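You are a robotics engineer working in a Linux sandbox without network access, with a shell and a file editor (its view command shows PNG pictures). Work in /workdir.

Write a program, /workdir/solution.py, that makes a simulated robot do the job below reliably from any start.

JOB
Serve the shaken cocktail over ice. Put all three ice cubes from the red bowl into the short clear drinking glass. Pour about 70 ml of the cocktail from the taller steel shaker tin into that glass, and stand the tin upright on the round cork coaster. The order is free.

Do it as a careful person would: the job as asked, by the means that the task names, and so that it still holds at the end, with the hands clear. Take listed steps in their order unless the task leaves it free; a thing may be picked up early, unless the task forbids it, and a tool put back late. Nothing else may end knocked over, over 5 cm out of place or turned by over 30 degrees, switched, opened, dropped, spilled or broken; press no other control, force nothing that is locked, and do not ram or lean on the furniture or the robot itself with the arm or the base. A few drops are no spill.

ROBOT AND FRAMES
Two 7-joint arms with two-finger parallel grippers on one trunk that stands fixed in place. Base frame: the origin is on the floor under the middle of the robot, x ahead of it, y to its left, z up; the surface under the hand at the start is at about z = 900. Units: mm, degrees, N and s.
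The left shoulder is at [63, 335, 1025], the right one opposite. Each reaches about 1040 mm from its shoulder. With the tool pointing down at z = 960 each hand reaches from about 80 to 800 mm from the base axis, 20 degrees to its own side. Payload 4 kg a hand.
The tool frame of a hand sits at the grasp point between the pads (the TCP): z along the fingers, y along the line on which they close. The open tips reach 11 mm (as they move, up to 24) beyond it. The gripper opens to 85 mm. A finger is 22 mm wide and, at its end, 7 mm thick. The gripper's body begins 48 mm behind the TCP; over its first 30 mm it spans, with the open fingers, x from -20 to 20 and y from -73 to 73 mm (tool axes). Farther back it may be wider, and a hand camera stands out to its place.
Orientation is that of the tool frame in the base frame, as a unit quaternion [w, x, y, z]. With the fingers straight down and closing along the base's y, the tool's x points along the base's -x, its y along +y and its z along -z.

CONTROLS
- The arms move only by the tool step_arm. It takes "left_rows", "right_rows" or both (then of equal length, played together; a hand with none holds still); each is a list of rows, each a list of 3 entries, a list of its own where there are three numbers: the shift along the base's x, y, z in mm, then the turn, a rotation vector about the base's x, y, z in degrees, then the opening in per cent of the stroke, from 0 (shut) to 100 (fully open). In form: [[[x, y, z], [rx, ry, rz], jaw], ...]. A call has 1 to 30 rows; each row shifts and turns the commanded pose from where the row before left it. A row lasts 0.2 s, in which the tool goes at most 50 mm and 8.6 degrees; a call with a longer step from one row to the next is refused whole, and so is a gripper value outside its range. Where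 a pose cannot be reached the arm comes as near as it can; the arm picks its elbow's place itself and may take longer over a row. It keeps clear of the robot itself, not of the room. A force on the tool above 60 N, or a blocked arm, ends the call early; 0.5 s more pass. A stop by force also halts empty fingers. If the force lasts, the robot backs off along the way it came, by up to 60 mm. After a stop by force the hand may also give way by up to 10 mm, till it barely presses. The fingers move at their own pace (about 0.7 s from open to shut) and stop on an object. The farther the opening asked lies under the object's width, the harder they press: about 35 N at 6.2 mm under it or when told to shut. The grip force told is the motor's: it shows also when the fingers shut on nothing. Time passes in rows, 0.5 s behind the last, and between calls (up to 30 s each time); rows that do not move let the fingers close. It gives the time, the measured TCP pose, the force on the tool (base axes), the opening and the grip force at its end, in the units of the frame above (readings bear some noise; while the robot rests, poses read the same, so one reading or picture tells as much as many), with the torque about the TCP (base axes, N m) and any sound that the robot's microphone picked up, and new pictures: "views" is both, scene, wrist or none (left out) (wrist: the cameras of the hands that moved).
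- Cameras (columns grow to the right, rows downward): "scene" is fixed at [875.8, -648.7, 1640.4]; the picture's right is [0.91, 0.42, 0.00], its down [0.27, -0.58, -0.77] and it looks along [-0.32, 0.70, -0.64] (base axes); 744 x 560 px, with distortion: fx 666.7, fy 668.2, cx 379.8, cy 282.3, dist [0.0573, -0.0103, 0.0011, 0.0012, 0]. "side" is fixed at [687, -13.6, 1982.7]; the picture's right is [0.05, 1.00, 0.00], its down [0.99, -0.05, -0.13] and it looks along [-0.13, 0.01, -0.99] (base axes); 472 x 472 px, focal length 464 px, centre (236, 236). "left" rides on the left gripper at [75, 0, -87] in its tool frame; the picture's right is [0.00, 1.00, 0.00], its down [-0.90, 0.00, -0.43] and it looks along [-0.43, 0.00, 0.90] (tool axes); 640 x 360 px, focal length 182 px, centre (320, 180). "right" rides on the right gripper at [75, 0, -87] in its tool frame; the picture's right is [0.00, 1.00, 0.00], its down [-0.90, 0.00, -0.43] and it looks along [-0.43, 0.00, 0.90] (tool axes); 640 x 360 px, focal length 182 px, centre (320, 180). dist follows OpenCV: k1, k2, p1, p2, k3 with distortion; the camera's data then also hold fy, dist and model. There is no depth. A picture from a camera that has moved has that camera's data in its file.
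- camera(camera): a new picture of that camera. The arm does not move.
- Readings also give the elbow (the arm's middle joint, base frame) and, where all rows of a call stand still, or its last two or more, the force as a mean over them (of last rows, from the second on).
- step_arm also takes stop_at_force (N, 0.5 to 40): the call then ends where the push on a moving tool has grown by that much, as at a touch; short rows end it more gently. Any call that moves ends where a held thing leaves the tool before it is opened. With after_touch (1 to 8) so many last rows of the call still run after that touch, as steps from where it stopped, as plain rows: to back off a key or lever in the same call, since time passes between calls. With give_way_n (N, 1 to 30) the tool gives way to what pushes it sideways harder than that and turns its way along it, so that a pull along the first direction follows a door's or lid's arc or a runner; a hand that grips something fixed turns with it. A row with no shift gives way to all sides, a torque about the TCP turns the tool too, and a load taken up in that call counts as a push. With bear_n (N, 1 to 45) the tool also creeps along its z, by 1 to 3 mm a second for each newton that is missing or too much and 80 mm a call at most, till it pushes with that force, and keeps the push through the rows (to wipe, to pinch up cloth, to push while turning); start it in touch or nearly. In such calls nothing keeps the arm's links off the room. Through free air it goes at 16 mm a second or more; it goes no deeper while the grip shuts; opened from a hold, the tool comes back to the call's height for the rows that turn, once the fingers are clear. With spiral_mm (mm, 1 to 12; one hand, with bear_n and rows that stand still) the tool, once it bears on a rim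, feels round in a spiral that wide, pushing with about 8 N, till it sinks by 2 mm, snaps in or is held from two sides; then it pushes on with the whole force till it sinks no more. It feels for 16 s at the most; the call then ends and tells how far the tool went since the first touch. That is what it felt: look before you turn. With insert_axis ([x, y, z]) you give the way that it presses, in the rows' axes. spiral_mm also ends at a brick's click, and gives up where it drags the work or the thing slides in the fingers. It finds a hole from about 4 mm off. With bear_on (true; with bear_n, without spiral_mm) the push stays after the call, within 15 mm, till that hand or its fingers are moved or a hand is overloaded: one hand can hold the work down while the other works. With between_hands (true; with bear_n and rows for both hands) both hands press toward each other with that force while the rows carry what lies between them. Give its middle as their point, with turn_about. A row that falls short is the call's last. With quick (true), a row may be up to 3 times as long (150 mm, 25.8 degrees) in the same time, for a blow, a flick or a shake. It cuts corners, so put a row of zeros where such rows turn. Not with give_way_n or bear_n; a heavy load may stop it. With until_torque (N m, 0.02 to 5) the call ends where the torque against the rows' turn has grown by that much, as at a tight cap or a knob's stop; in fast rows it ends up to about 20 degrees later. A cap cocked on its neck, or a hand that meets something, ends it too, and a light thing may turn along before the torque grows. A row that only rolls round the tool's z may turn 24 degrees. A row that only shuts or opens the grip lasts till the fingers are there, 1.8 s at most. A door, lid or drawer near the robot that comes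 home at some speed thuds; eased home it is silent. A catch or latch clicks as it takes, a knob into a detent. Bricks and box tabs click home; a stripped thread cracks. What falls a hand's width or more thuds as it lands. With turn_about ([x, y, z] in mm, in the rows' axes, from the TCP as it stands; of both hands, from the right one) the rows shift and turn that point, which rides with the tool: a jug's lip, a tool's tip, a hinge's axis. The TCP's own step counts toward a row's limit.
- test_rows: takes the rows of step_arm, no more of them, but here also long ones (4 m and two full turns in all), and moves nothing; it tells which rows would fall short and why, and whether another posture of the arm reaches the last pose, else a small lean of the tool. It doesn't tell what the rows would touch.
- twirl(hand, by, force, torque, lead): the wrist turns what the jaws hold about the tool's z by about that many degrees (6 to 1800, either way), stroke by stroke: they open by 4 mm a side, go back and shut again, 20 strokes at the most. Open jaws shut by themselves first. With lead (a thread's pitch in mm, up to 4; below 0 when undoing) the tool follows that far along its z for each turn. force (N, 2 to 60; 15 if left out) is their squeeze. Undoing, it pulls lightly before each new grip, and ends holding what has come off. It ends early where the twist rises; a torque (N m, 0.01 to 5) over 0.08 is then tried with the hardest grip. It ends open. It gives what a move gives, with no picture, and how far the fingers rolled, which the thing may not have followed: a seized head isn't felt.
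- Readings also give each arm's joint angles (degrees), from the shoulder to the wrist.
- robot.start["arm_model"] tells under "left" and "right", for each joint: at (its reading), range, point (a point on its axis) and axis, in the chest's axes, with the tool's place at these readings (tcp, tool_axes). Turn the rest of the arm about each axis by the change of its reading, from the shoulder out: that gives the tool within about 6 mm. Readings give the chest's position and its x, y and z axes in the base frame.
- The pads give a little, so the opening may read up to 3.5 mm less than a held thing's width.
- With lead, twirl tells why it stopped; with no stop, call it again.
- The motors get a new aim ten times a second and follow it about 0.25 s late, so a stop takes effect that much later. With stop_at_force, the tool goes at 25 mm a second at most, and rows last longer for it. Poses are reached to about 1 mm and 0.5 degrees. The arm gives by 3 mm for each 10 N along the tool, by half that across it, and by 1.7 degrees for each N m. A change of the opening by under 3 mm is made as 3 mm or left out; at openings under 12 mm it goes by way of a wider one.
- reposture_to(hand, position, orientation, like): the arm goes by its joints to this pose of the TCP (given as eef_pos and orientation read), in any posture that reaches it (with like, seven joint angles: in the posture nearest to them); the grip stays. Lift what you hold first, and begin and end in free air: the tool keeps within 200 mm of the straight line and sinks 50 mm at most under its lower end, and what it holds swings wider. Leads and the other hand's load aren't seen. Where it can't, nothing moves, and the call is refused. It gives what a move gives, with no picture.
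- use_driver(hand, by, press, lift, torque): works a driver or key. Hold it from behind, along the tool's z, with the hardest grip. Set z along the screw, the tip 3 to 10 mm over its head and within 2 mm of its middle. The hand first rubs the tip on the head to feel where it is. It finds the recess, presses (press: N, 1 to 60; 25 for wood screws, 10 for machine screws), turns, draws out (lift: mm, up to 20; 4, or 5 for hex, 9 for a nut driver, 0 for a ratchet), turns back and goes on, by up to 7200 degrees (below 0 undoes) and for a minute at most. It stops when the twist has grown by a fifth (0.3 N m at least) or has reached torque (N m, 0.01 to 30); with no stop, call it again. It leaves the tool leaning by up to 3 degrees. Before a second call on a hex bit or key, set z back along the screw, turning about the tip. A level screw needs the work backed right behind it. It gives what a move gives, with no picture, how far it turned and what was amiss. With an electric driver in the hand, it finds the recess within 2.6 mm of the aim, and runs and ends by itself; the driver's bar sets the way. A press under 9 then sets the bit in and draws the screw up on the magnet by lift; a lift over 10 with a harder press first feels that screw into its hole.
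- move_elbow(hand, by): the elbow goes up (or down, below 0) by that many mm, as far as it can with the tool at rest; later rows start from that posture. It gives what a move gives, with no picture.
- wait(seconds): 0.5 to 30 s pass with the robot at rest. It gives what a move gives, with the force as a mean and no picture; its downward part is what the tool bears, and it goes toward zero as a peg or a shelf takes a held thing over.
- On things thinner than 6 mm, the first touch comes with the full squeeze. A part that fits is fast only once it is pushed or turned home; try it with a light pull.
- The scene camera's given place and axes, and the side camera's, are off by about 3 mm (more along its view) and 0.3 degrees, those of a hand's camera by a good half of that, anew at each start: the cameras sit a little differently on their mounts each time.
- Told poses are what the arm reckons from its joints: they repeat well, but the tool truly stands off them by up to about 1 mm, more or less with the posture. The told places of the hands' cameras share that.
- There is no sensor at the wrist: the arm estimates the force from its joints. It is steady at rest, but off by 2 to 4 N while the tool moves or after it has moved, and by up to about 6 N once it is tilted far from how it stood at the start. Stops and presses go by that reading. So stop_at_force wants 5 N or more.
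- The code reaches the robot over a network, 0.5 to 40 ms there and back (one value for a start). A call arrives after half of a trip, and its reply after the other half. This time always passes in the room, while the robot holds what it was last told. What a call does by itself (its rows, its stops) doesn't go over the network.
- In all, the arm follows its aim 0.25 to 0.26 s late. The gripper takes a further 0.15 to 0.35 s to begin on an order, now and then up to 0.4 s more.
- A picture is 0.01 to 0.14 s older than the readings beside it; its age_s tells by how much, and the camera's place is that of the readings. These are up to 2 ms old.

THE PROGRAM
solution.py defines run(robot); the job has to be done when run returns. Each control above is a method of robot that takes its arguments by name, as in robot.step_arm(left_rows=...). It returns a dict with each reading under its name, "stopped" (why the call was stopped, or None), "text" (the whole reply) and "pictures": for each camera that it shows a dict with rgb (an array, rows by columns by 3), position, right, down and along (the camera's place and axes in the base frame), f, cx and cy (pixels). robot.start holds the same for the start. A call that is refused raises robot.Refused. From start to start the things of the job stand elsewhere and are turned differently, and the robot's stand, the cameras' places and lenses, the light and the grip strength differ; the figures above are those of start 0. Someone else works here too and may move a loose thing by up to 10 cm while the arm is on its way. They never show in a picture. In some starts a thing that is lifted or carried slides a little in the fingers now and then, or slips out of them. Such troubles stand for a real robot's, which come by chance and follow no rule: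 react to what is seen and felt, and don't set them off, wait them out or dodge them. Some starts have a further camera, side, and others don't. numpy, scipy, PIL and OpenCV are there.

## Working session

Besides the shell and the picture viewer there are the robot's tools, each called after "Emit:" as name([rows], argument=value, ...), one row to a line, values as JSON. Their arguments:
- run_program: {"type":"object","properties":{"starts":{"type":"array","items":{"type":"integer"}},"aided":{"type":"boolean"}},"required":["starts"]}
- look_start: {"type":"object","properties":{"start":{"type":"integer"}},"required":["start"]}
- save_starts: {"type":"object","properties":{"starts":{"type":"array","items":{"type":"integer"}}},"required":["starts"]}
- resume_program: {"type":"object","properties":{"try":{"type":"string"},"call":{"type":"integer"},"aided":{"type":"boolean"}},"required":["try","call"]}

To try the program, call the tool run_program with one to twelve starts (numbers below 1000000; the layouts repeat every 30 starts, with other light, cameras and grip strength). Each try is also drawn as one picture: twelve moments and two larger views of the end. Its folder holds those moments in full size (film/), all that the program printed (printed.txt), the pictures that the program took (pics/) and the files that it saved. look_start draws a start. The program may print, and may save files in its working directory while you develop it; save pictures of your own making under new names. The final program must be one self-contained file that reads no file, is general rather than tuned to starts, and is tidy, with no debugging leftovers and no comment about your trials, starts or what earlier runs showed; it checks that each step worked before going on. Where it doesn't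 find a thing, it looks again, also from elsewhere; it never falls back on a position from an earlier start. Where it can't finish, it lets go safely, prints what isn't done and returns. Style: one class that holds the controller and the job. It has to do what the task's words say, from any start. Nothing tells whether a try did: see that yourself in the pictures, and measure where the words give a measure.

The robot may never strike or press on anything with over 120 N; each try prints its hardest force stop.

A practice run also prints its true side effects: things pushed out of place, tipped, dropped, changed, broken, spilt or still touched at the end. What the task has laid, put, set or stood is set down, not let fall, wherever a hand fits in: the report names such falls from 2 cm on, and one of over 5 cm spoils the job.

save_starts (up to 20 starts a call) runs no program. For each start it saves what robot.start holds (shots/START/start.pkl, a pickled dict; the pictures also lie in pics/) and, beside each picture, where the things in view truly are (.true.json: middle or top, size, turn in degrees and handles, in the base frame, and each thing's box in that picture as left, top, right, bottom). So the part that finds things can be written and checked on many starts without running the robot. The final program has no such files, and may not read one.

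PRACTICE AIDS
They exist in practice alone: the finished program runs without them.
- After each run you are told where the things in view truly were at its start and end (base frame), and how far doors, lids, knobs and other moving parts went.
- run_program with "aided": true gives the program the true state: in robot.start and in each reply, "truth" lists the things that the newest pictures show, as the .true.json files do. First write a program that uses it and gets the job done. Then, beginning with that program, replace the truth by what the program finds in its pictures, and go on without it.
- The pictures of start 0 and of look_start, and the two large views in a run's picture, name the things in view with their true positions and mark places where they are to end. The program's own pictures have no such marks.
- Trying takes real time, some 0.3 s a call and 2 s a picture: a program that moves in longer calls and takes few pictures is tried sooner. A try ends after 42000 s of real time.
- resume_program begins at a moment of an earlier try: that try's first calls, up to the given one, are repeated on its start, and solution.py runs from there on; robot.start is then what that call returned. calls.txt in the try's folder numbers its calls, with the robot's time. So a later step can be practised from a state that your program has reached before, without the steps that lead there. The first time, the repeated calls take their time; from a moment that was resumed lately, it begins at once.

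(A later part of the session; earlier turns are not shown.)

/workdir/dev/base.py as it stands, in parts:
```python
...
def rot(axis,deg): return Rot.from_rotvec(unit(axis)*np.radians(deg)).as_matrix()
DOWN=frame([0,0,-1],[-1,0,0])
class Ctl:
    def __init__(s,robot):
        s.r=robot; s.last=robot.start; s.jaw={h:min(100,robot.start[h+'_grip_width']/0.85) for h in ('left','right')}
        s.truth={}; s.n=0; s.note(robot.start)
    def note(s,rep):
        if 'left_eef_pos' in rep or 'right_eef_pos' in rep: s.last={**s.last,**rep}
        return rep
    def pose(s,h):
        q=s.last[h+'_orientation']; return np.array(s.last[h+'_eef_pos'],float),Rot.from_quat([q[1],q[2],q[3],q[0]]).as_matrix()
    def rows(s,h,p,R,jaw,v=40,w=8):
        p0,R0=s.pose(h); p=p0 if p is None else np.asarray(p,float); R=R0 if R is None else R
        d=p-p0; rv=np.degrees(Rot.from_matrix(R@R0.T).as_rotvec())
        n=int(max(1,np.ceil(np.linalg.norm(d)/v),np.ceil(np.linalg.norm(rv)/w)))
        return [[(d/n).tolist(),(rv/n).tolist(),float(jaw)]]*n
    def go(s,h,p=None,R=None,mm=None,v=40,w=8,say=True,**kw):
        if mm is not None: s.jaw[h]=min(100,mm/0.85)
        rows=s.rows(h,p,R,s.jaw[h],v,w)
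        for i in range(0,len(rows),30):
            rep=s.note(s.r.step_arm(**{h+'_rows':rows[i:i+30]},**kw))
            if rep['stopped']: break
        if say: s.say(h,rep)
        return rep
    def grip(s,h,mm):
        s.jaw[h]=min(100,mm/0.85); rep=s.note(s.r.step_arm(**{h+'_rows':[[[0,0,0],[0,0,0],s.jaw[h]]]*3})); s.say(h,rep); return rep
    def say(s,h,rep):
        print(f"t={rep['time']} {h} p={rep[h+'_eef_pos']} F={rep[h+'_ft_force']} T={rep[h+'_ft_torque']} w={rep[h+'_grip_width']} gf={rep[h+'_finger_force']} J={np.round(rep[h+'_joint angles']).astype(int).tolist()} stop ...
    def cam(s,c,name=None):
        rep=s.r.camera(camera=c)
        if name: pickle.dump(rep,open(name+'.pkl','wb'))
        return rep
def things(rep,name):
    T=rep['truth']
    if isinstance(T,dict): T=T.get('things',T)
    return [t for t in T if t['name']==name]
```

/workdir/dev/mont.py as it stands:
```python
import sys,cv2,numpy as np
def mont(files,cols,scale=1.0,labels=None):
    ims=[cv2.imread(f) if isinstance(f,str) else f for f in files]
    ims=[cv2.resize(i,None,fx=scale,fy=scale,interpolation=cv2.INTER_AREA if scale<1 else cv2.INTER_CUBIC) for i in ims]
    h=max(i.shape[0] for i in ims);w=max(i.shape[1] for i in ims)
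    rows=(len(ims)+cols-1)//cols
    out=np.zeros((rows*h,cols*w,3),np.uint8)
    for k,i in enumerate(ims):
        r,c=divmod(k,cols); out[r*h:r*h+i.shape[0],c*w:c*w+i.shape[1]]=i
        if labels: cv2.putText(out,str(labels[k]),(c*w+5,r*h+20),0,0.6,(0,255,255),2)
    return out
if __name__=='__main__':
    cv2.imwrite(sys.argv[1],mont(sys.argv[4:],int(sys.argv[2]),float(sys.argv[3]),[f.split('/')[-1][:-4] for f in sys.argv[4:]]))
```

View /workdir/runs/003_start3/film.png

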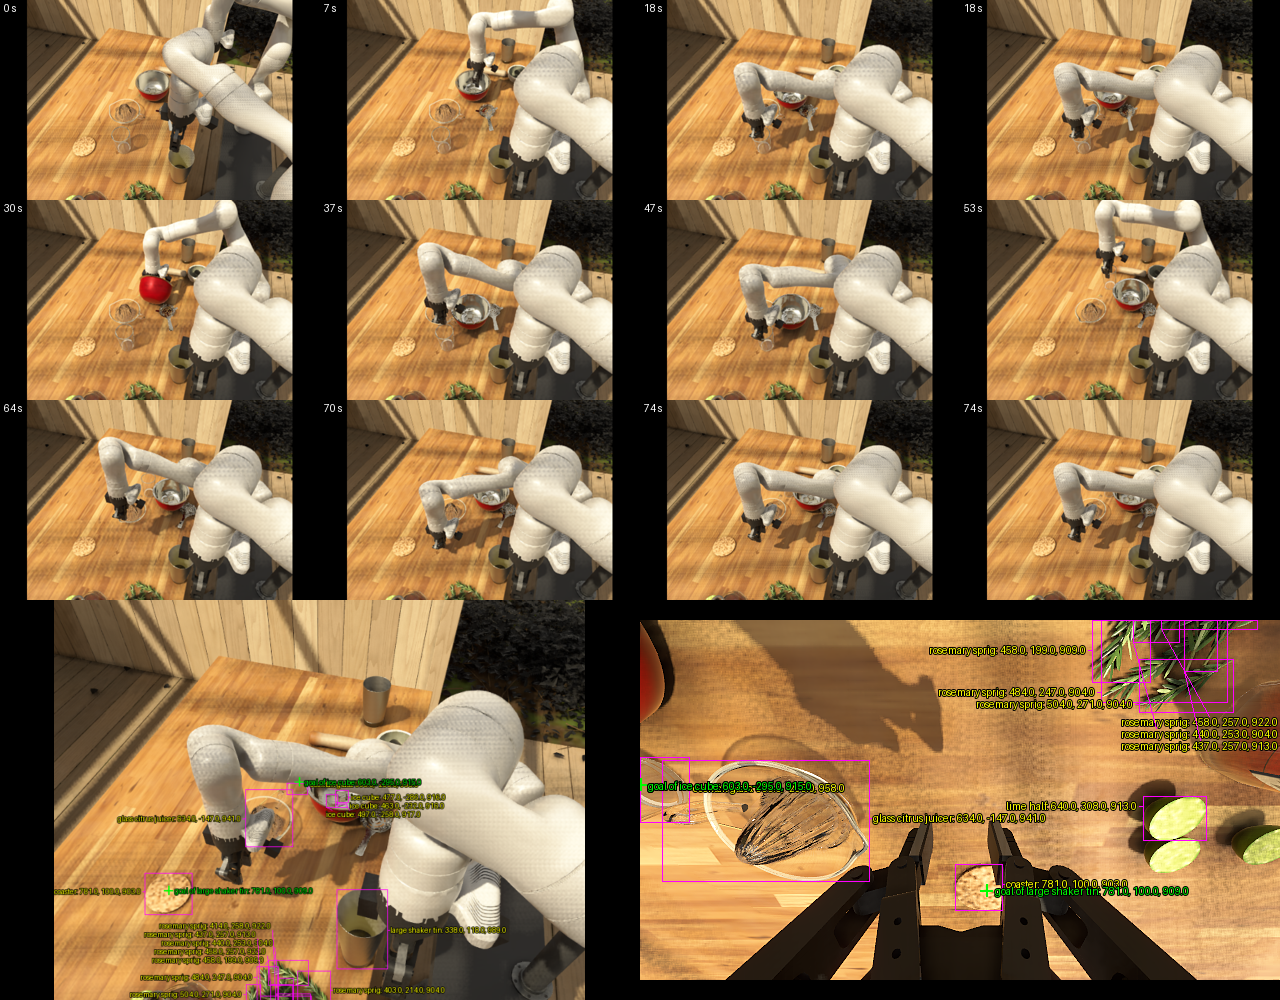

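```bash
cd /workdir; P=runs/003_start3/pics; python3 dev/mont.py view/a.png 2 1.4 $P/003_right.png $P/006_right.png $P/009_right.png $P/013_right.png; head -16 runs/003_start3/calls.txt | cut -c1-200
```

```text
1 1.7 s step_arm
2 4.8 s step_arm
3 4.8 s camera
4 7.0 s step_arm
5 7.0 s camera
6 10.7 s step_arm
7 10.7 s camera
8 10.8 s camera
9 12.5 s step_arm
10 13.4 s step_arm
11 13.4 s camera
12 17.4 s step_arm
13 17.4 s camera
14 18.4 s step_arm
15 18.4 s camera
16 18.5 s camera
```

View /workdir/view/a.png

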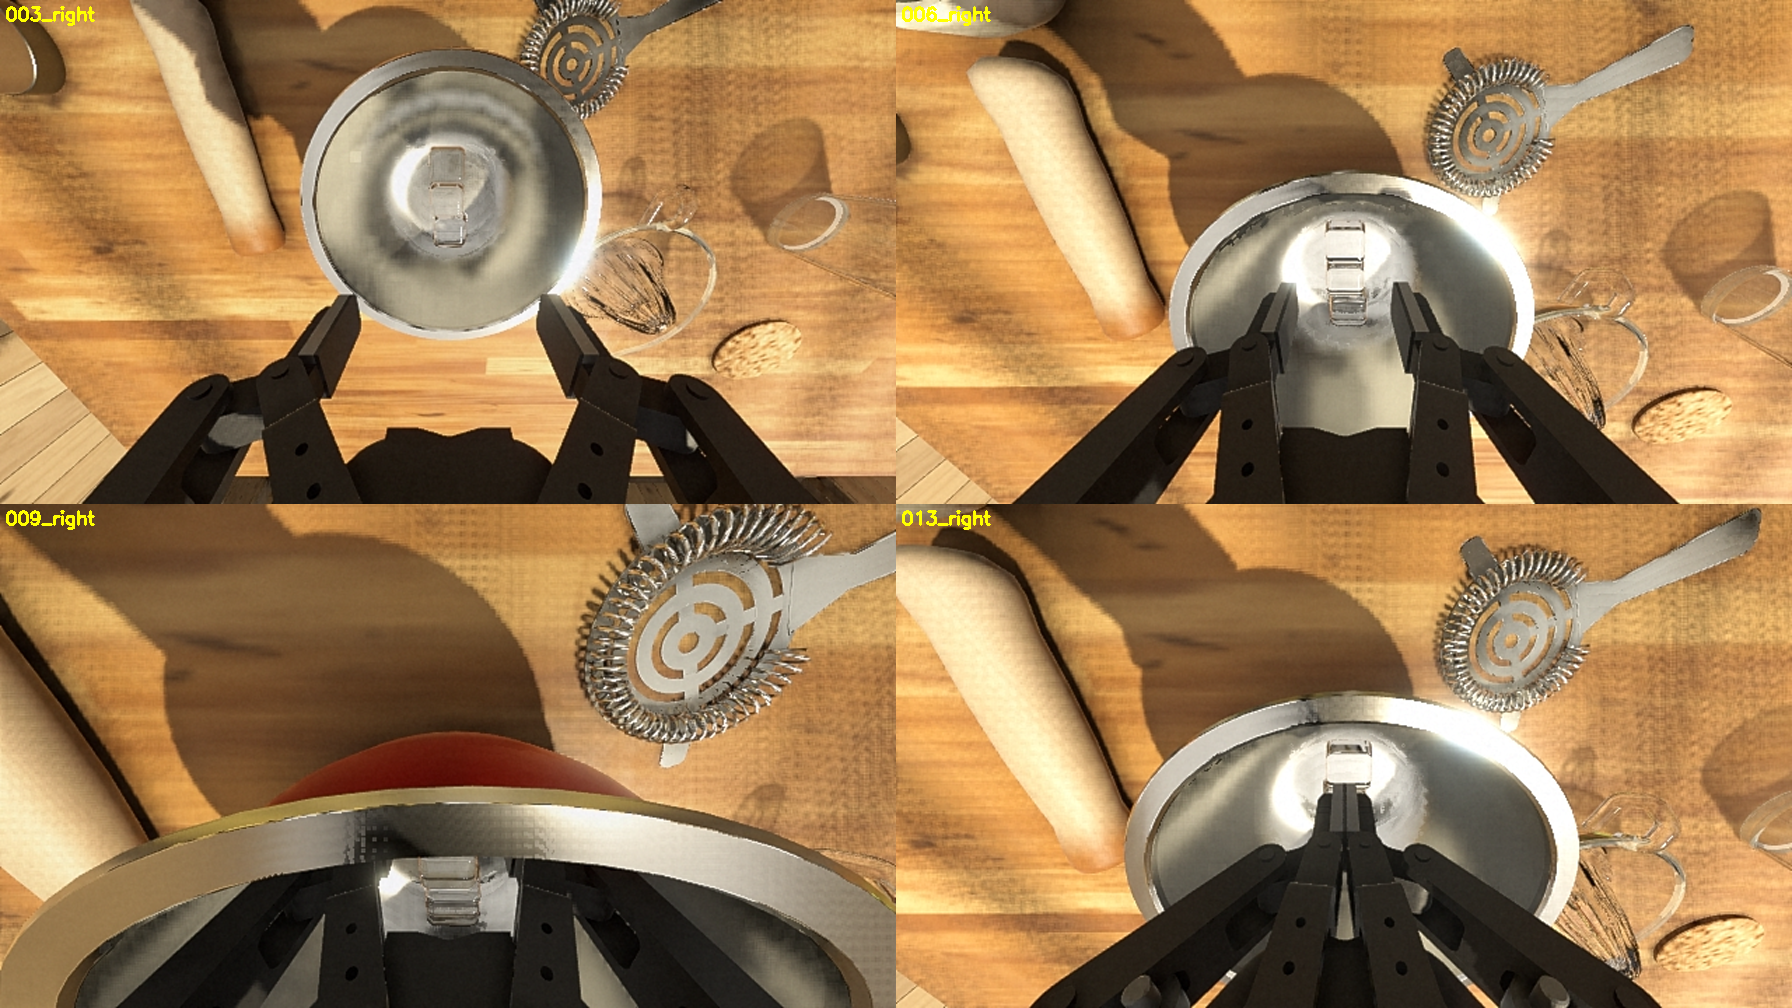

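```bash
cd /workdir; cat > solution.py <<'E'
import sys,os; sys.path.insert(0,'/workdir/dev')
from base import *
def run(robot):
    c=Ctl(robot)
    def cubes():
        rep=c.cam('side'); print('   ',[(t['centre'],t['tilt']) for t in things(rep,'ice cube')])
    for mm,v in [(30,3),(28,3),(0,3),(30,20),(0,20)]:
        print('---',mm,v)
        c.go('right',[548.5,-300,929],DOWN,mm=48,v=10)
        c.grip('right',36)
        c.grip('right',mm);cubes()
        rep=c.go('right',[548.5,-300,940],DOWN,v=v);cubes()
        if not rep['stopped']:
            rep=c.go('right',[548.5,-300,1000],DOWN,v=v);cubes()
            c.note(robot.wait(seconds=5));cubes()
        if rep['stopped']: c.grip('right',48)
        c.go('right',[548.5,-300,930],DOWN,v=10);cubes()
        c.grip('right',48)
E
```

```text
(no output)
```

Emit:
resume_program(try="003_start3", call=6, aided=true)

```text
start 3: the program ran to its end; ended at 92 s after 68 calls; force stops 0; side effects: ice bowl is still touched; picture: runs/004_start3/film.png
truly, at the start (base frame, mm): ice cube middle [579.0, -300.0, 916.0], turned 90.0 degrees; cocktail glass middle [606.0, 58.0, 958.0], turned 175.0 degrees; ice cube middle [608.0, -297.0, 916.0], turned 90.0 degrees; ice cube middle [548.0, -300.0, 917.0], turned 90.0 degrees; large shaker tin middle [338.0, 118.0, 989.0], turned 93.0 degrees; coaster middle [781.0, 100.0, 903.0], turned 25.0 degrees; rosemary sprig middle [414.0, 258.0, 922.0], turned 166.0 degrees; rosemary sprig middle [403.0, 214.0, 904.0], turned -30.0 degrees; rosemary sprig middle [458.0, 199.0, 909.0], turned -11.0 degrees; rosemary sprig middle [458.0, 257.0, 922.0], turned -100.0 degrees; rosemary sprig middle [437.0, 257.0, 913.0], turned 175.0 degrees;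 rosemary sprig middle [398.0, 264.0, 904.0], turned -53.0 degrees; cocktail strainer middle [457.0, -166.0, 908.0], turned 116.0 degrees; rosemary sprig middle [440.0, 253.0, 904.0], turned -54.0 degrees; rosemary sprig middle [432.0, 282.0, 911.0], turned 174.0 degrees; rosemary sprig middle [484.0, 247.0, 904.0], turned -55.0 degrees
truly, at the end (base frame, mm): ice cube middle [578.0, -300.0, 916.0], turned 89.0 degrees; cocktail glass middle [606.0, 58.0, 958.0], turned 175.0 degrees; ice cube middle [607.0, -298.0, 916.0], turned 89.0 degrees; ice cube middle [546.0, -300.0, 917.0], turned 90.0 degrees; large shaker tin middle [338.0, 118.0, 989.0], turned 93.0 degrees; coaster middle [781.0, 100.0, 903.0], turned 25.0 degrees; red ice bowl middle [577.0, -298.0, 948.0], turned 90.0 degrees; cocktail strainer middle [457.0, -166.0, 908.0], turned 116.0 degrees; stripped rosemary stalk middle [665.0, -235.0, 901.0], turned -115.0 degrees; wooden muddler middle [530.0, -483.0, 921.0], turned -86.0 degrees; glass citrus juicer middle [653.0, -111.0, 941.0], turned 174.0 degrees; black pestle middle [357.0, -478.0, 946.0], turned 123.0 degrees; white mortar middle [366.0, -494.0, 925.0], turned 90.0 degrees; small shaker tin middle [463.0, -632.0, 970.0], turned 90.0 degrees; twist-off cap middle [512.0, 478.0, 1124.0], turned 74.0 degrees; rosemary sprig middle [414.0, 258.0, 922.0], turned 166.0 degrees
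-18, 86, 10, 64, 168] stop=None {}
    [([578.0, -300.0, 916.0], 0), ([607.0, -298.0, 916.0], 0), ([547.0, -300.0, 930.0], 4)]
t=67.7 right p=[548.0, -299.6, 1000.1] F=[-0.7, -0.5, 1.5] T=[-0.04, -0.12, -0.06] w=31.6 gf=17.3 J=[-8, 28, -19, 80, 9, 74, 169] stop=None {}
    [([578.0, -300.0, 916.0], 0), ([607.0, -298.0, 916.0], 0), ([546.0, -300.0, 989.0], 3)]
    [([578.0, -300.0, 916.0], 0), ([607.0, -298.0, 916.0], 0), ([546.0, -300.0, 988.0], 3)]
t=75.2 right p=[548.4, -300.7, 929.4] F=[1.0, 0.2, 0.8] T=[0.17, 0.06, -0.01] w=31.6 gf=17.3 J=[-8, 32, -19, 87, 11, 63, 167] stop=None {}
    [([578.0, -300.0, 916.0], 0), ([607.0, -298.0, 916.0], 0), ([547.0, -301.0, 918.0], 3)]
t=76.7 right p=[548.5, -300.5, 930.6] F=[0.9, 0.5, 1.6] T=[0.11, 0.09, 0.02] w=48.7 gf=0.1 J=[-8, 32, -19, 87, 11, 63, 167] stop=None {}
--- 0 20
t=77.5 right p=[549.7, -300.5, 928.6] F=[0.5, 0.6, 2.7] T=[-0.05, 0.07, -0.03] w=48.7 gf=0.7 J=[-8, 32, -19, 87, 11, 63, 167] stop=None {}
t=79.0 right p=[548.5, -299.7, 928.6] F=[0.5, 0.5, -0.1] T=[-0.05, 0.1, -0.02] w=35.6 gf=0.0 J=[-9, 32, -19, 88, 11, 62, 167] stop=None {}
t=80.5 right p=[548.6, -299.7, 929.0] F=[0.6, 0.6, 0.7] T=[-0.07, 0.1, -0.01] w=31.6 gf=39.5 J=[-9, 32, -19, 88, 11, 62, 167] stop=None {}
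    [([578.0, -300.0, 916.0], 0), ([607.0, -298.0, 916.0], 0), ([546.0, -299.0, 917.0], 0)]
t=81.2 right p=[549.0, -300.4, 940.9] F=[0.4, 0.3, 3.9] T=[0.06, 0.01, 0.05] w=29.7 gf=39.2 J=[-9, 31, -19, 86, 11, 64, 168] stop=None {}
    [([578.0, -300.0, 916.0], 0), ([607.0, -298.0, 916.0], 0), ([547.0, -300.0, 917.0], 0)]
t=82.1 right p=[548.5, -300.1, 984.0] F=[-0.9, -0.1, 0.7] T=[0.01, -0.1, -0.14] w=0.0 gf=32.3 J=[-8, 29, -18, 82, 9, 71, 169] stop=stopped in row 3 (right hand): the held thing left the tool; the commanded pose is now the measured one {}
    [([578.0, -300.0, 916.0], 0), ([607.0, -298.0, 916.0], 0), ([546.0, -300.0, 917.0], 0)]
    [([578.0, -300.0, 916.0], 0), ([607.0, -298.0, 916.0], 0), ([546.0, -300.0, 917.0], 0)]
t=89.4 right p=[548.6, -300.0, 984.4] F=[-0.9, 1.3, 0.5] T=[-0.15, -0.25, -0.02] w=48.4 gf=0.0 J=[-8, 29, -18, 81, 9, 71, 169] stop=None {}
t=91.1 right p=[548.7, -300.1, 929.5] F=[0.8, 0.4, 3.0] T=[-0.1, -0.18, 0.14] w=48.4 gf=0.2 J=[-8, 32, -18, 88, 10, 62, 168] stop=None {}
    [([578.0, -300.0, 916.0], 0), ([607.0, -298.0, 916.0], 0), ([546.0, -300.0, 917.0], 0)]
t=92.3 right p=[548.6, -300.2, 929.6] F=[0.5, 0.5, 2.7] T=[-0.1, -0.18, 0.13] w=48.4 gf=0.0 J=[-8, 32, -18, 88, 10, 62, 168] stop=None {}
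```

```bash
cd /workdir; cut -c1-200 runs/004_start3/printed.txt | sed -e 's/T=\[[^]]*\]//; s/J=\[[^]]*\]//' | head -56
```

```text
--- 30 3
t=11.4 right p=[548.6, -300.1, 929.5] F=[0.7, 0.1, 2.5]  w=48.4 gf=0.1  stop=None {}
t=13.0 right p=[548.6, -299.8, 928.2] F=[1.2, -1.1, 0.5]  w=36.4 gf=0.2  stop=None {}
t=14.5 right p=[548.5, -299.8, 928.3] F=[0.9, -1.2, 0.4]  w=31.6 gf=16.7  stop=None {}
    [([579.0, -300.0, 916.0], 0), ([608.0, -297.0, 916.0], 0), ([548.0, -300.0, 917.0], 3)]
t=15.8 right p=[548.5, -299.9, 940.3] F=[-0.2, -0.6, 0.8]  w=31.6 gf=17.0  stop=None {}
    [([579.0, -300.0, 916.0], 0), ([608.0, -297.0, 916.0], 0), ([548.0, -300.0, 929.0], 3)]
t=20.4 right p=[548.1, -300.2, 1000.5] F=[-0.9, 0.5, 1.7]  w=31.6 gf=16.7  stop=None {}
    [([579.0, -300.0, 916.0], 0), ([608.0, -297.0, 916.0], 0), ([548.0, -300.0, 989.0], 3)]
    [([579.0, -300.0, 916.0], 0), ([608.0, -297.0, 916.0], 0), ([548.0, -300.0, 989.0], 3)]
t=28.1 right p=[548.5, -300.0, 929.8] F=[-0.5, -0.2, 0.8]  w=31.6 gf=17.1  stop=None {}
    [([579.0, -300.0, 916.0], 0), ([608.0, -297.0, 916.0], 0), ([548.0, -300.0, 919.0], 3)]
t=29.6 right p=[548.5, -300.0, 929.9] F=[-0.8, -0.4, 0.9]  w=47.6 gf=0.1  stop=None {}
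--- 28 3
t=30.3 right p=[548.8, -299.5, 928.9] F=[-0.3, -0.7, 1.8]  w=47.6 gf=0.0  stop=None {}
t=31.9 right p=[548.8, -299.5, 928.8] F=[-1.2, -1.2, 1.3]  w=36.7 gf=0.0  stop=None {}
t=33.4 right p=[548.8, -299.5, 929.1] F=[-1.1, -1.1, 1.6]  w=31.6 gf=18.7  stop=None {}
    [([579.0, -300.0, 916.0], 0), ([608.0, -297.0, 916.0], 0), ([548.0, -299.0, 917.0], 0)]
t=35.2 right p=[547.7, -299.9, 940.7] F=[-0.5, 0.5, 3.2]  w=29.7 gf=18.9  stop=None {}
    [([579.0, -300.0, 916.0], 0), ([608.0, -297.0, 916.0], 0), ([546.0, -300.0, 917.0], 0)]
t=36.5 right p=[547.8, -300.1, 953.7] F=[1.4, 0.0, -0.1]  w=18.5 gf=0.0  stop=stopped in row 5 (right hand): the held thing left the tool; the comm
    [([579.0, -300.0, 916.0], 0), ([608.0, -297.0, 916.0], 0), ([547.0, -301.0, 917.0], 0)]
    [([579.0, -300.0, 916.0], 0), ([608.0, -297.0, 916.0], 0), ([547.0, -301.0, 917.0], 0)]
t=43.6 right p=[547.9, -300.1, 953.7] F=[1.7, 0.0, -0.4]  w=47.9 gf=0.2  stop=None {}
t=44.7 right p=[548.0, -300.1, 930.2] F=[-0.7, -2.0, 0.7]  w=47.9 gf=0.0  stop=None {}
    [([579.0, -300.0, 916.0], 0), ([608.0, -297.0, 916.0], 0), ([547.0, -301.0, 917.0], 0)]
t=45.9 right p=[548.4, -300.1, 929.9] F=[-0.6, -2.1, 0.6]  w=47.9 gf=0.1  stop=None {}
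--- 0 3
t=46.6 right p=[548.6, -300.1, 929.3] F=[-0.3, -1.5, 1.3]  w=47.9 gf=0.1  stop=None {}
t=48.1 right p=[548.6, -300.2, 929.3] F=[-0.2, -0.5, -0.6]  w=36.1 gf=0.0  stop=None {}
t=49.8 right p=[548.6, -300.1, 929.6] F=[-0.1, -0.5, 0.2]  w=31.6 gf=40.3  stop=None {}
    [([579.0, -300.0, 916.0], 0), ([608.0, -297.0, 916.0], 0), ([547.0, -300.0, 917.0], 0)]
t=51.3 right p=[548.5, -300.0, 940.3] F=[0.5, -0.3, 2.8]  w=30.0 gf=40.2  stop=None {}
    [([579.0, -300.0, 916.0], 0), ([608.0, -297.0, 916.0], 0), ([547.0, -300.0, 917.0], 0)]
t=52.7 right p=[548.2, -300.0, 954.0] F=[-0.1, -1.3, -0.4]  w=0.0 gf=30.9  stop=stopped in row 6 (right hand): the held thing left the tool; the co
    [([579.0, -300.0, 916.0], 0), ([608.0, -297.0, 916.0], 0), ([547.0, -300.0, 917.0], 0)]
    [([579.0, -300.0, 916.0], 0), ([608.0, -297.0, 916.0], 0), ([547.0, -300.0, 917.0], 0)]
t=60.0 right p=[548.3, -300.0, 954.2] F=[-0.4, -0.5, -0.4]  w=48.7 gf=0.0  stop=None {}
t=61.1 right p=[548.1, -300.1, 929.8] F=[-0.2, 0.6, 1.9]  w=48.7 gf=0.0  stop=None {}
    [([579.0, -300.0, 916.0], 0), ([608.0, -297.0, 916.0], 0), ([547.0, -300.0, 917.0], 0)]
t=62.2 right p=[548.1, -300.3, 930.3] F=[-0.5, 0.4, 1.8]  w=48.7 gf=0.0  stop=None {}
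--- 30 20
t=63.0 right p=[549.5, -299.8, 928.8] F=[-0.8, 0.5, 3.2]  w=48.7 gf=0.4  stop=None {}
t=64.5 right p=[548.8, -300.1, 928.1] F=[-1.8, 0.8, 1.4]  w=35.6 gf=0.1  stop=None {}
t=65.8 right p=[548.8, -300.1, 928.2] F=[-1.9, 0.8, 1.5]  w=31.6 gf=17.3  stop=None {}
    [([578.0, -300.0, 916.0], 0), ([607.0, -298.0, 916.0], 0), ([547.0, -300.0, 917.0], 3)]
t=66.5 right p=[548.8, -299.9, 941.0] F=[-0.2, -0.4, 0.3]  w=31.6 gf=16.6  stop=None {}
    [([578.0, -300.0, 916.0], 0), ([607.0, -298.0, 916.0], 0), ([547.0, -300.0, 930.0], 4)]
t=67.7 right p=[548.0, -299.6, 1000.1] F=[-0.7, -0.5, 1.5]  w=31.6 gf=17.3  stop=None {}
    [([578.0, -300.0, 916.0], 0), ([607.0, -298.0, 916.0], 0), ([546.0, -300.0, 989.0], 3)]
    [([578.0, -300.0, 916.0], 0), ([607.0, -298.0, 916.0], 0), ([546.0, -300.0, 988.0], 3)]
t=75.2 right p=[548.4, -300.7, 929.4] F=[1.0, 0.2, 0.8]  w=31.6 gf=17.3  stop=None {}
    [([578.0, -300.0, 916.0], 0), ([607.0, -298.0, 916.0], 0), ([547.0, -301.0, 918.0], 3)]
t=76.7 right p=[548.5, -300.5, 930.6] F=[0.9, 0.5, 1.6]  w=48.7 gf=0.1  stop=None {}
--- 0 20
t=77.5 right p=[549.7, -300.5, 928.6] F=[0.5, 0.6, 2.7]  w=48.7 gf=0.7  stop=None {}
```

```bash
cd /workdir; cat > solution.py <<'E'
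import sys,os; sys.path.insert(0,'/workdir/dev')
from base import *
def run(robot):
    c=Ctl(robot); say=c.say; c.say=lambda h,r:None
    def cube():
        rep=c.cam('side'); t=sorted(things(rep,'ice cube'),key=lambda t:t['centre'][0])[0]; return t['centre'],t['tilt']
    def st(): return c.last['right_eef_pos'][2],c.last['right_grip_width'],c.last['right_finger_force'],c.last['right_ft_force'][2]
    c.go('right',[548.5,-300,932],DOWN,mm=37,v=10)
    for z in range(930,921,-1):
        c.go('right',[548.5,-300,z],DOWN); c.note(robot.wait(seconds=0.5)); print(z,st())
    for z,mm in [(927,30),(927,28),(927,0),(926,28),(926,0),(928,30),(929,30),(930,30),(932,30),(935,30)]:
        x=cube()[0][0]
        c.go('right',[x,-300,935],DOWN,mm=40,v=10)
        c.go('right',[x,-300,z],DOWN,mm=37,v=4)
        c.go('right',[x,-300,z],DOWN,mm=37,v=4)
        c.grip('right',mm); a=st(),cube()
        rep=c.go('right',[x,-300,942],DOWN,v=5)
        print(z,mm,a,'->',st(),cube())
        if not rep['stopped'] and cube()[0][2]>920: c.go('right',[x,-300,z+1],DOWN,v=5)
        c.grip('right',40)
E
```

```text
(no output)
```

Emit:
resume_program(try="003_start3", call=6, aided=true)

```text
start 3: the program ran to its end; ended at 106 s after 123 calls; force stops 0; side effects: none; picture: runs/005_start3/film.png
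truly, at the start (base frame, mm): ice cube middle [579.0, -300.0, 916.0], turned 90.0 degrees; cocktail glass middle [606.0, 58.0, 958.0], turned 175.0 degrees; ice cube middle [608.0, -297.0, 916.0], turned 90.0 degrees; ice cube middle [548.0, -300.0, 917.0], turned 90.0 degrees; large shaker tin middle [338.0, 118.0, 989.0], turned 93.0 degrees; coaster middle [781.0, 100.0, 903.0], turned 25.0 degrees; rosemary sprig middle [414.0, 258.0, 922.0], turned 166.0 degrees; rosemary sprig middle [403.0, 214.0, 904.0], turned -30.0 degrees; rosemary sprig middle [458.0, 199.0, 909.0], turned -11.0 degrees; rosemary sprig middle [458.0, 257.0, 922.0], turned -100.0 degrees; rosemary sprig middle [437.0, 257.0, 913.0], turned 175.0 degrees; rosemary sprig middle [398.0, 264.0, 904.0], turned -53.0 degrees; cocktail strainer middle [457.0, -166.0, 908.0], turned 116.0 degrees; rosemary sprig middle [440.0, 253.0, 904.0], turned -54.0 degrees; rosemary sprig middle [432.0, 282.0, 911.0], turned 174.0 degrees; rosemary sprig middle [484.0, 247.0, 904.0], turned -55.0 degrees
truly, at the end (base frame, mm): ice cube middle [577.0, -301.0, 916.0], turned 90.0 degrees; cocktail glass middle [606.0, 58.0, 958.0], turned 175.0 degrees; ice cube middle [605.0, -298.0, 916.0], turned 90.0 degrees; ice cube middle [543.0, -299.0, 917.0], turned 90.0 degrees; large shaker tin middle [338.0, 118.0, 989.0], turned 93.0 degrees; coaster middle [781.0, 100.0, 903.0], turned 25.0 degrees; red ice bowl middle [575.0, -299.0, 948.0], turned 91.0 degrees; cocktail strainer middle [457.0, -166.0, 908.0], turned 116.0 degrees; stripped rosemary stalk middle [665.0, -235.0, 901.0], turned -115.0 degrees; wooden muddler middle [530.0, -483.0, 921.0], turned -86.0 degrees; glass citrus juicer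 middle [653.0, -111.0, 941.0], turned 174.0 degrees; black pestle middle [357.0, -478.0, 946.0], turned 123.0 degrees; white mortar middle [366.0, -494.0, 925.0], turned 90.0 degrees; small shaker tin middle [463.0, -632.0, 970.0], turned 90.0 degrees; twist-off cap middle [512.0, 478.0, 1124.0], turned 74.0 degrees; rosemary sprig middle [414.0, 258.0, 922.0], turned 166.0 degrees
930 (930.4, 37.2, 0.1, 2.6)
929 (928.8, 37.2, 0.1, 2.9)
928 (928.0, 37.2, 0.0, 3.2)
927 (926.8, 37.2, 0.0, 2.2)
926 (927.0, 37.2, 0.1, 4.5)
925 (926.9, 37.2, 0.8, 8.9)
924 (926.9, 37.5, 0.8, 14.9)
923 (926.8, 37.5, 2.0, 19.3)
922 (927.0, 34.7, 3.8, 24.7)
927 30 ((927.4, 31.6, 18.3, 10.9), ([548.0, -299.0, 917.0], 2)) -> (936.2, 31.6, 18.0, 1.2) ([549.0, -300.0, 925.0], 4)
927 28 ((927.5, 31.6, 18.9, 2.8), ([548.0, -301.0, 917.0], 1)) -> (941.5, 31.6, 19.1, 1.0) ([549.0, -300.0, 930.0], 4)
927 0 ((927.6, 31.6, 39.7, 1.4), ([548.0, -299.0, 917.0], 2)) -> (941.3, 31.6, 39.8, -0.5) ([549.0, -300.0, 930.0], 4)
926 28 ((927.5, 31.6, 17.7, 6.2), ([549.0, -300.0, 917.0], 1)) -> (938.8, 31.6, 18.0, 2.1) ([547.0, -300.0, 928.0], 4)
926 0 ((927.5, 31.6, 39.7, 6.7), ([548.0, -300.0, 917.0], 2)) -> (938.8, 31.6, 39.8, 0.6) ([547.0, -300.0, 928.0], 2)
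928 30 ((928.4, 31.6, 16.7, 1.2), ([547.0, -300.0, 917.0], 3)) -> (941.6, 31.6, 16.1, 0.0) ([547.0, -300.0, 931.0], 3)
929 30 ((929.6, 31.6, 17.9, 3.4), ([545.0, -300.0, 917.0], 0)) -> (940.6, 39.5, 0.1, 0.8) ([544.0, -300.0, 917.0], 0)
930 30 ((931.0, 31.1, 38.6, 2.5), ([544.0, -300.0, 917.0], 0)) -> (941.5, 30.0, 0.1, 1.8) ([543.0, -299.0, 917.0], 0)
932 30 ((931.8, 31.1, 4.0, 1.4), ([543.0, -300.0, 917.0], 0)) -> (942.0, 30.0, 0.1, 0.1) ([543.0, -300.0, 917.0], 0)
935 30 ((934.4, 30.8, 1.8, -1.0), ([543.0, -299.0, 917.0], 0)) -> (942.0, 30.0, 0.1, -0.7) ([543.0, -299.0, 917.0], 0)
```

```bash
cd /workdir; python3 - <<'E'
s=open('dev/base.py').read()
s=s.replace("s.truth={}; s.n=0; s.note(robot.start)","s.cmd={h:s.pose(h) for h in ('left','right')}")
s=s.replace("p0,R0=s.pose(h); p=p0 if p is None else np.asarray(p,float); R=R0 if R is None else R","p0,R0=s.cmd[h]; p=p0 if p is None else np.asarray(p,float); R=R0 if R is None else R; s.cmd[h]=(p,R)")
s=s.replace("            if rep['stopped']: break","            if rep['stopped']: s.cmd[h]=s.pose(h); break")
s=s.replace(""" F={rep[h+'_ft_force']} T={rep[h+'_ft_torque']}""",""" F={rep[h+'_ft_force']}""").replace("stop={rep['stopped']}","{(rep['stopped'] or '')[:90]}")
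open('dev/base.py','w').write(s)
E
cat > solution.py <<'E'
import sys,os; sys.path.insert(0,'/workdir/dev')
from base import *
def run(robot):
    c=Ctl(robot)
    cubes=sorted([np.array(t['centre']) for t in things(robot.start,'ice cube')],key=lambda p:p[0])
    g=np.array(things(robot.start,'cocktail glass')[0]['centre'])
    c.go('left',[330,260,1226],DOWN)
    R=rot([0,0,1],20)@DOWN
    for k,cu in enumerate(cubes):
        c.go('right',[cu[0],cu[1],1060],DOWN,mm=42)
        c.go('right',[cu[0],cu[1],935],DOWN,v=20)
        c.go('right',[cu[0],cu[1],924.5],DOWN,v=4)
        c.grip('right',0)
        rep=c.go('right',[cu[0],cu[1],1050],DOWN,v=20)
        if rep['stopped']: return
        c.cam('right')
        c.go('right',[g[0],g[1]-100,1048],R)
        c.go('right',[g[0],g[1],1045],R)
        c.cam('right')
        if k==0: c.go('right',[g[0],g[1],1030],R,v=10)
        else:
            c.go('right',[g[0],g[1],960],R,v=5,stop_at_force=6)
            c.cam('scene');c.cam('right');c.cam('left')
            c.go('right',c.cmd['right'][0]+[0,0,5],R,v=5)
        rep=c.cam('right'); print([(t['centre'],t['tilt']) for t in things(rep,'ice cube')+things(rep,'cocktail glass')])
        rep=c.grip('right',36); print([l for l in rep['text'].split('\n') if 'sound' in l or 'hear' in l])
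        c.go('right',[g[0],g[1],1045],R,v=20)
        rep=c.cam('right'); print([(t['centre'],t['tilt']) for t in things(rep,'ice cube')+things(rep,'cocktail glass')])
        c.go('right',[g[0],g[1]-100,1048],R)
    c.go('right',[450,-200,1150],DOWN)
    c.cam('scene')
E
```

```text
(no output)
```

Emit:
run_program(starts=[3], aided=true)

```text
start 3: the program ran to its end; ended at 30 s after 21 calls; force stops 0; side effects: none; picture: runs/006_start3/film.png
truly, at the start (base frame, mm): ice cube middle [579.0, -300.0, 916.0], turned 90.0 degrees; cocktail glass middle [606.0, 58.0, 958.0], turned 175.0 degrees; ice cube middle [608.0, -297.0, 916.0], turned 90.0 degrees; ice cube middle [548.0, -300.0, 917.0], turned 90.0 degrees; large shaker tin middle [338.0, 118.0, 989.0], turned 93.0 degrees; coaster middle [781.0, 100.0, 903.0], turned 25.0 degrees; rosemary sprig middle [414.0, 258.0, 922.0], turned 166.0 degrees; rosemary sprig middle [403.0, 214.0, 904.0], turned -30.0 degrees; rosemary sprig middle [458.0, 199.0, 909.0], turned -11.0 degrees; rosemary sprig middle [458.0, 257.0, 922.0], turned -100.0 degrees; rosemary sprig middle [437.0, 257.0, 913.0], turned 175.0 degrees; rosemary sprig middle [398.0, 264.0, 904.0], turned -53.0 degrees; cocktail strainer middle [457.0, -166.0, 908.0], turned 116.0 degrees; rosemary sprig middle [440.0, 253.0, 904.0], turned -54.0 degrees; rosemary sprig middle [432.0, 282.0, 911.0], turned 174.0 degrees; rosemary sprig middle [484.0, 247.0, 904.0], turned -55.0 degrees
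truly, at the end (base frame, mm): ice cube middle [578.0, -321.0, 916.0], turned 90.0 degrees; cocktail glass middle [606.0, 58.0, 958.0], turned 175.0 degrees; ice cube middle [609.0, -304.0, 916.0], turned 89.0 degrees; ice cube middle [604.0, 52.0, 927.0], turned 22.0 degrees; large shaker tin middle [338.0, 118.0, 989.0], turned 93.0 degrees; coaster middle [781.0, 100.0, 903.0], turned 25.0 degrees; red ice bowl middle [577.0, -301.0, 948.0], turned 90.0 degrees; stripped rosemary stalk middle [665.0, -235.0, 901.0], turned -115.0 degrees; cocktail strainer middle [457.0, -166.0, 908.0], turned 116.0 degrees; wooden muddler middle [530.0, -483.0, 921.0], turned -86.0 degrees; glass citrus juicer middle [653.0, -111.0, 941.0], turned 174.0 degrees; black pestle middle [357.0, -478.0, 946.0], turned 123.0 degrees; white mortar middle [366.0, -494.0, 925.0], turned 90.0 degrees; twist-off cap middle [512.0, 478.0, 1124.0], turned 74.0 degrees; rosemary sprig middle [414.0, 258.0, 922.0], turned 166.0 degrees; syrup bottle middle [411.0, 446.0, 997.0], turned 70.0 degrees
t=2.1 left p=[330.5, 259.8, 1225.8] F=[3.2, 0.2, -2.4] w=85.1 gf=0.0 J=[18, -3, 3, 76, 0, 107, 166]  {}
t=5.0 right p=[547.9, -299.4, 1060.6] F=[1.6, -0.5, 0.3] w=42.3 gf=0.0 J=[1, 25, -4, 72, 2, 83, 175]  {}
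t=7.6 right p=[547.9, -300.3, 935.3] F=[-1.9, 0.6, 1.6] w=42.3 gf=0.1 J=[-7, 31, -16, 87, 9, 63, 169]  {}
t=8.8 right p=[549.5, -300.0, 927.6] F=[1.4, 0.3, 5.3] w=42.3 gf=0.8 J=[-7, 32, -16, 88, 10, 62, 168]  {}
t=10.3 right p=[548.8, -300.3, 927.5] F=[0.5, -1.1, 8.3] w=31.6 gf=39.1 J=[-7, 32, -16, 88, 10, 62, 168]  {}
t=12.3 right p=[548.3, -299.4, 1050.1] F=[0.2, -0.7, 0.4] w=31.6 gf=39.3 J=[-7, 26, -18, 73, 8, 82, 170]  {}
t=14.3 right p=[606.0, -41.3, 1047.7] F=[0.0, -0.1, 0.6] w=31.6 gf=39.9 J=[22, 48, -20, 34, 15, 99, 166]  {}
t=15.8 right p=[605.8, 35.8, 1044.9] F=[-0.1, -1.0, 1.4] w=31.6 gf=39.8 J=[34, 63, -18, 1, 17, 116, 166]  {}
t=16.7 right p=[606.2, 34.6, 1037.7] F=[-0.7, -0.9, 9.1] w=31.6 gf=39.0 J=[32, 59, -16, 13, 15, 108, 164]  {}
[([578.0, -301.0, 916.0], 0), ([607.0, -299.0, 916.0], 0), ([605.0, 34.0, 1028.0], 6), ([606.0, 57.0, 958.0], 1)]
t=18.9 right p=[606.2, 34.5, 1037.9] F=[-1.6, 1.0, 0.9] w=36.1 gf=0.2 J=[32, 58, -16, 14, 15, 108, 164]  {}
[]
t=19.6 right p=[606.2, 35.3, 1044.9] F=[-1.4, 0.3, 0.6] w=36.1 gf=0.2 J=[33, 62, -16, 3, 16, 115, 166]  {}
[([578.0, -301.0, 916.0], 0), ([607.0, -299.0, 916.0], 0), ([602.0, 53.0, 934.0], 100), ([606.0, 58.0, 958.0], 0)]
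t=21.8 right p=[606.0, -64.0, 1048.0] F=[0.0, -0.7, 0.9] w=36.1 gf=0.1 J=[20, 46, -19, 39, 14, 97, 168]  {}
t=23.7 right p=[578.6, -321.8, 1059.9] F=[-0.3, -0.3, 2.7] w=42.0 gf=0.1 J=[-9, 30, -17, 64, 8, 86, 173]  {}
t=25.7 right p=[579.6, -320.2, 938.6] F=[0.4, 1.2, 8.1] w=44.8 gf=1.0 J=[-10, 35, -19, 80, 11, 66, 170]  {}
t=27.3 right p=[579.9, -321.0, 928.8] F=[-0.2, 2.3, 11.1] w=47.6 gf=11.5 J=[-12, 36, -23, 81, 15, 65, 167]  {}
t=28.8 right p=[580.0, -321.2, 929.9] F=[-1.1, 0.8, 11.3] w=46.8 gf=21.3 J=[-12, 36, -23, 81, 15, 66, 167]  {}
t=29.7 right p=[578.3, -321.9, 963.4] F=[-0.4, -0.2, 1.3] w=9.5 gf=11.5 J=[-13, 34, -24, 78, 14, 71, 169] stopped in row 3 (right hand): the held thing left the tool; the commanded pose is now the {}
```

```bash
cd /workdir; cat > dev/camutil.py <<'E'
import numpy as np,cv2,json,pickle
def proj(c,P):
    P=np.asarray(P,float)-np.asarray(c['position']); z=P@np.asarray(c['along'])
    x=P@np.asarray(c['right'])/z; y=P@np.asarray(c['down'])/z
    if 'dist' in c:
        k1,k2,p1,p2,k3=c['dist']; r2=x*x+y*y; s=1+r2*(k1+r2*(k2+r2*k3))
        x,y=x*s+2*p1*x*y+p2*(r2+2*x*x),y*s+p1*(r2+2*y*y)+2*p2*x*y
    return np.stack([c['f']*x+c['cx'],c.get('fy',c['f'])*y+c['cy']],-1)
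def load(path):
    c=json.load(open(path[:-4]+'.json')); c['rgb']=cv2.imread(path)[...,::-1].copy()
    for k in ('position','right','down','along'): c[k]=np.array(c[k])
    return c
def plane(c,o,u,v,nu,nv):
    U,V=np.meshgrid(np.arange(nu),np.arange(nv))
    P=np.asarray(o,float)+U[...,None]*np.asarray(u,float)+V[...,None]*np.asarray(v,float)
    q=proj(c,P).astype(np.float32)
    return cv2.remap(c['rgb'],q[...,0]-0.5,q[...,1]-0.5,cv2.INTER_CUBIC)
E
python3 - <<'E'
import sys; sys.path.insert(0,'dev')
from camutil import *; from mont import mont
best=[]
for s in range(40):
    d=pickle.load(open(f'shots/{s}/start.pkl','rb'))
    for cn in ('side','scene'):
      c=d['pictures'][cn]
      for h in ('left','right'):
        p=np.array(d[h+'_eef_pos']); v=p+[0,0,100]-c['position']; r=np.linalg.norm(v); v/=r
        q=proj(c,p+[0,0,260]); ok=0<q[0]<c['rgb'].shape[1] and 0<q[1]
        if ok: best.append((abs(v[1]),abs(v[0]),r,s,cn,h))
ims=[]
for key,ax in ((0,0),(1,1)):
  for b in sorted(best,key=lambda b:-b[key])[:2]:
    print(b); d=pickle.load(open(f'shots/{b[3]}/start.pkl','rb')); c=d['pictures'][b[4]]; p=np.array(d[b[5]+'_eef_pos'])
    u=np.eye(3)[ax]; k=0.6
    im=plane(c,p-u*150+[0,0,380],u*k,[0,0,-k],500,700)[...,::-1].copy()
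    im=cv2.convertScaleAbs(im,alpha=1.5)
    for t in range(-150,151,50): cv2.line(im,(int((t+150)/k),0),(int((t+150)/k),700),(0,255,0) if t else (0,0,255),1)
    for t in range(0,381,50): cv2.line(im,(0,int((380-t)/k)),(500,int((380-t)/k)),(0,255,0) if t else (0,0,255),1)
    ims.append(im)
cv2.imwrite('view/a.png',mont(ims,4))
E
```

```text
(np.float64(0.8293136253503779), np.float64(0.045094672024073676), np.float64(840.4540558531442), 12, 'scene', 'right')
(np.float64(0.8213348076308674), np.float64(0.02869029801575235), np.float64(833.0342189850306), 3, 'scene', 'right')
(np.float64(0.11888060214420214), np.float64(0.9808630539950677), np.float64(1019.5103138271824), 24, 'side', 'right')
(np.float64(0.1823058901895738), np.float64(0.9683414753757328), np.float64(1103.6396015004173), 19, 'side', 'right')
```

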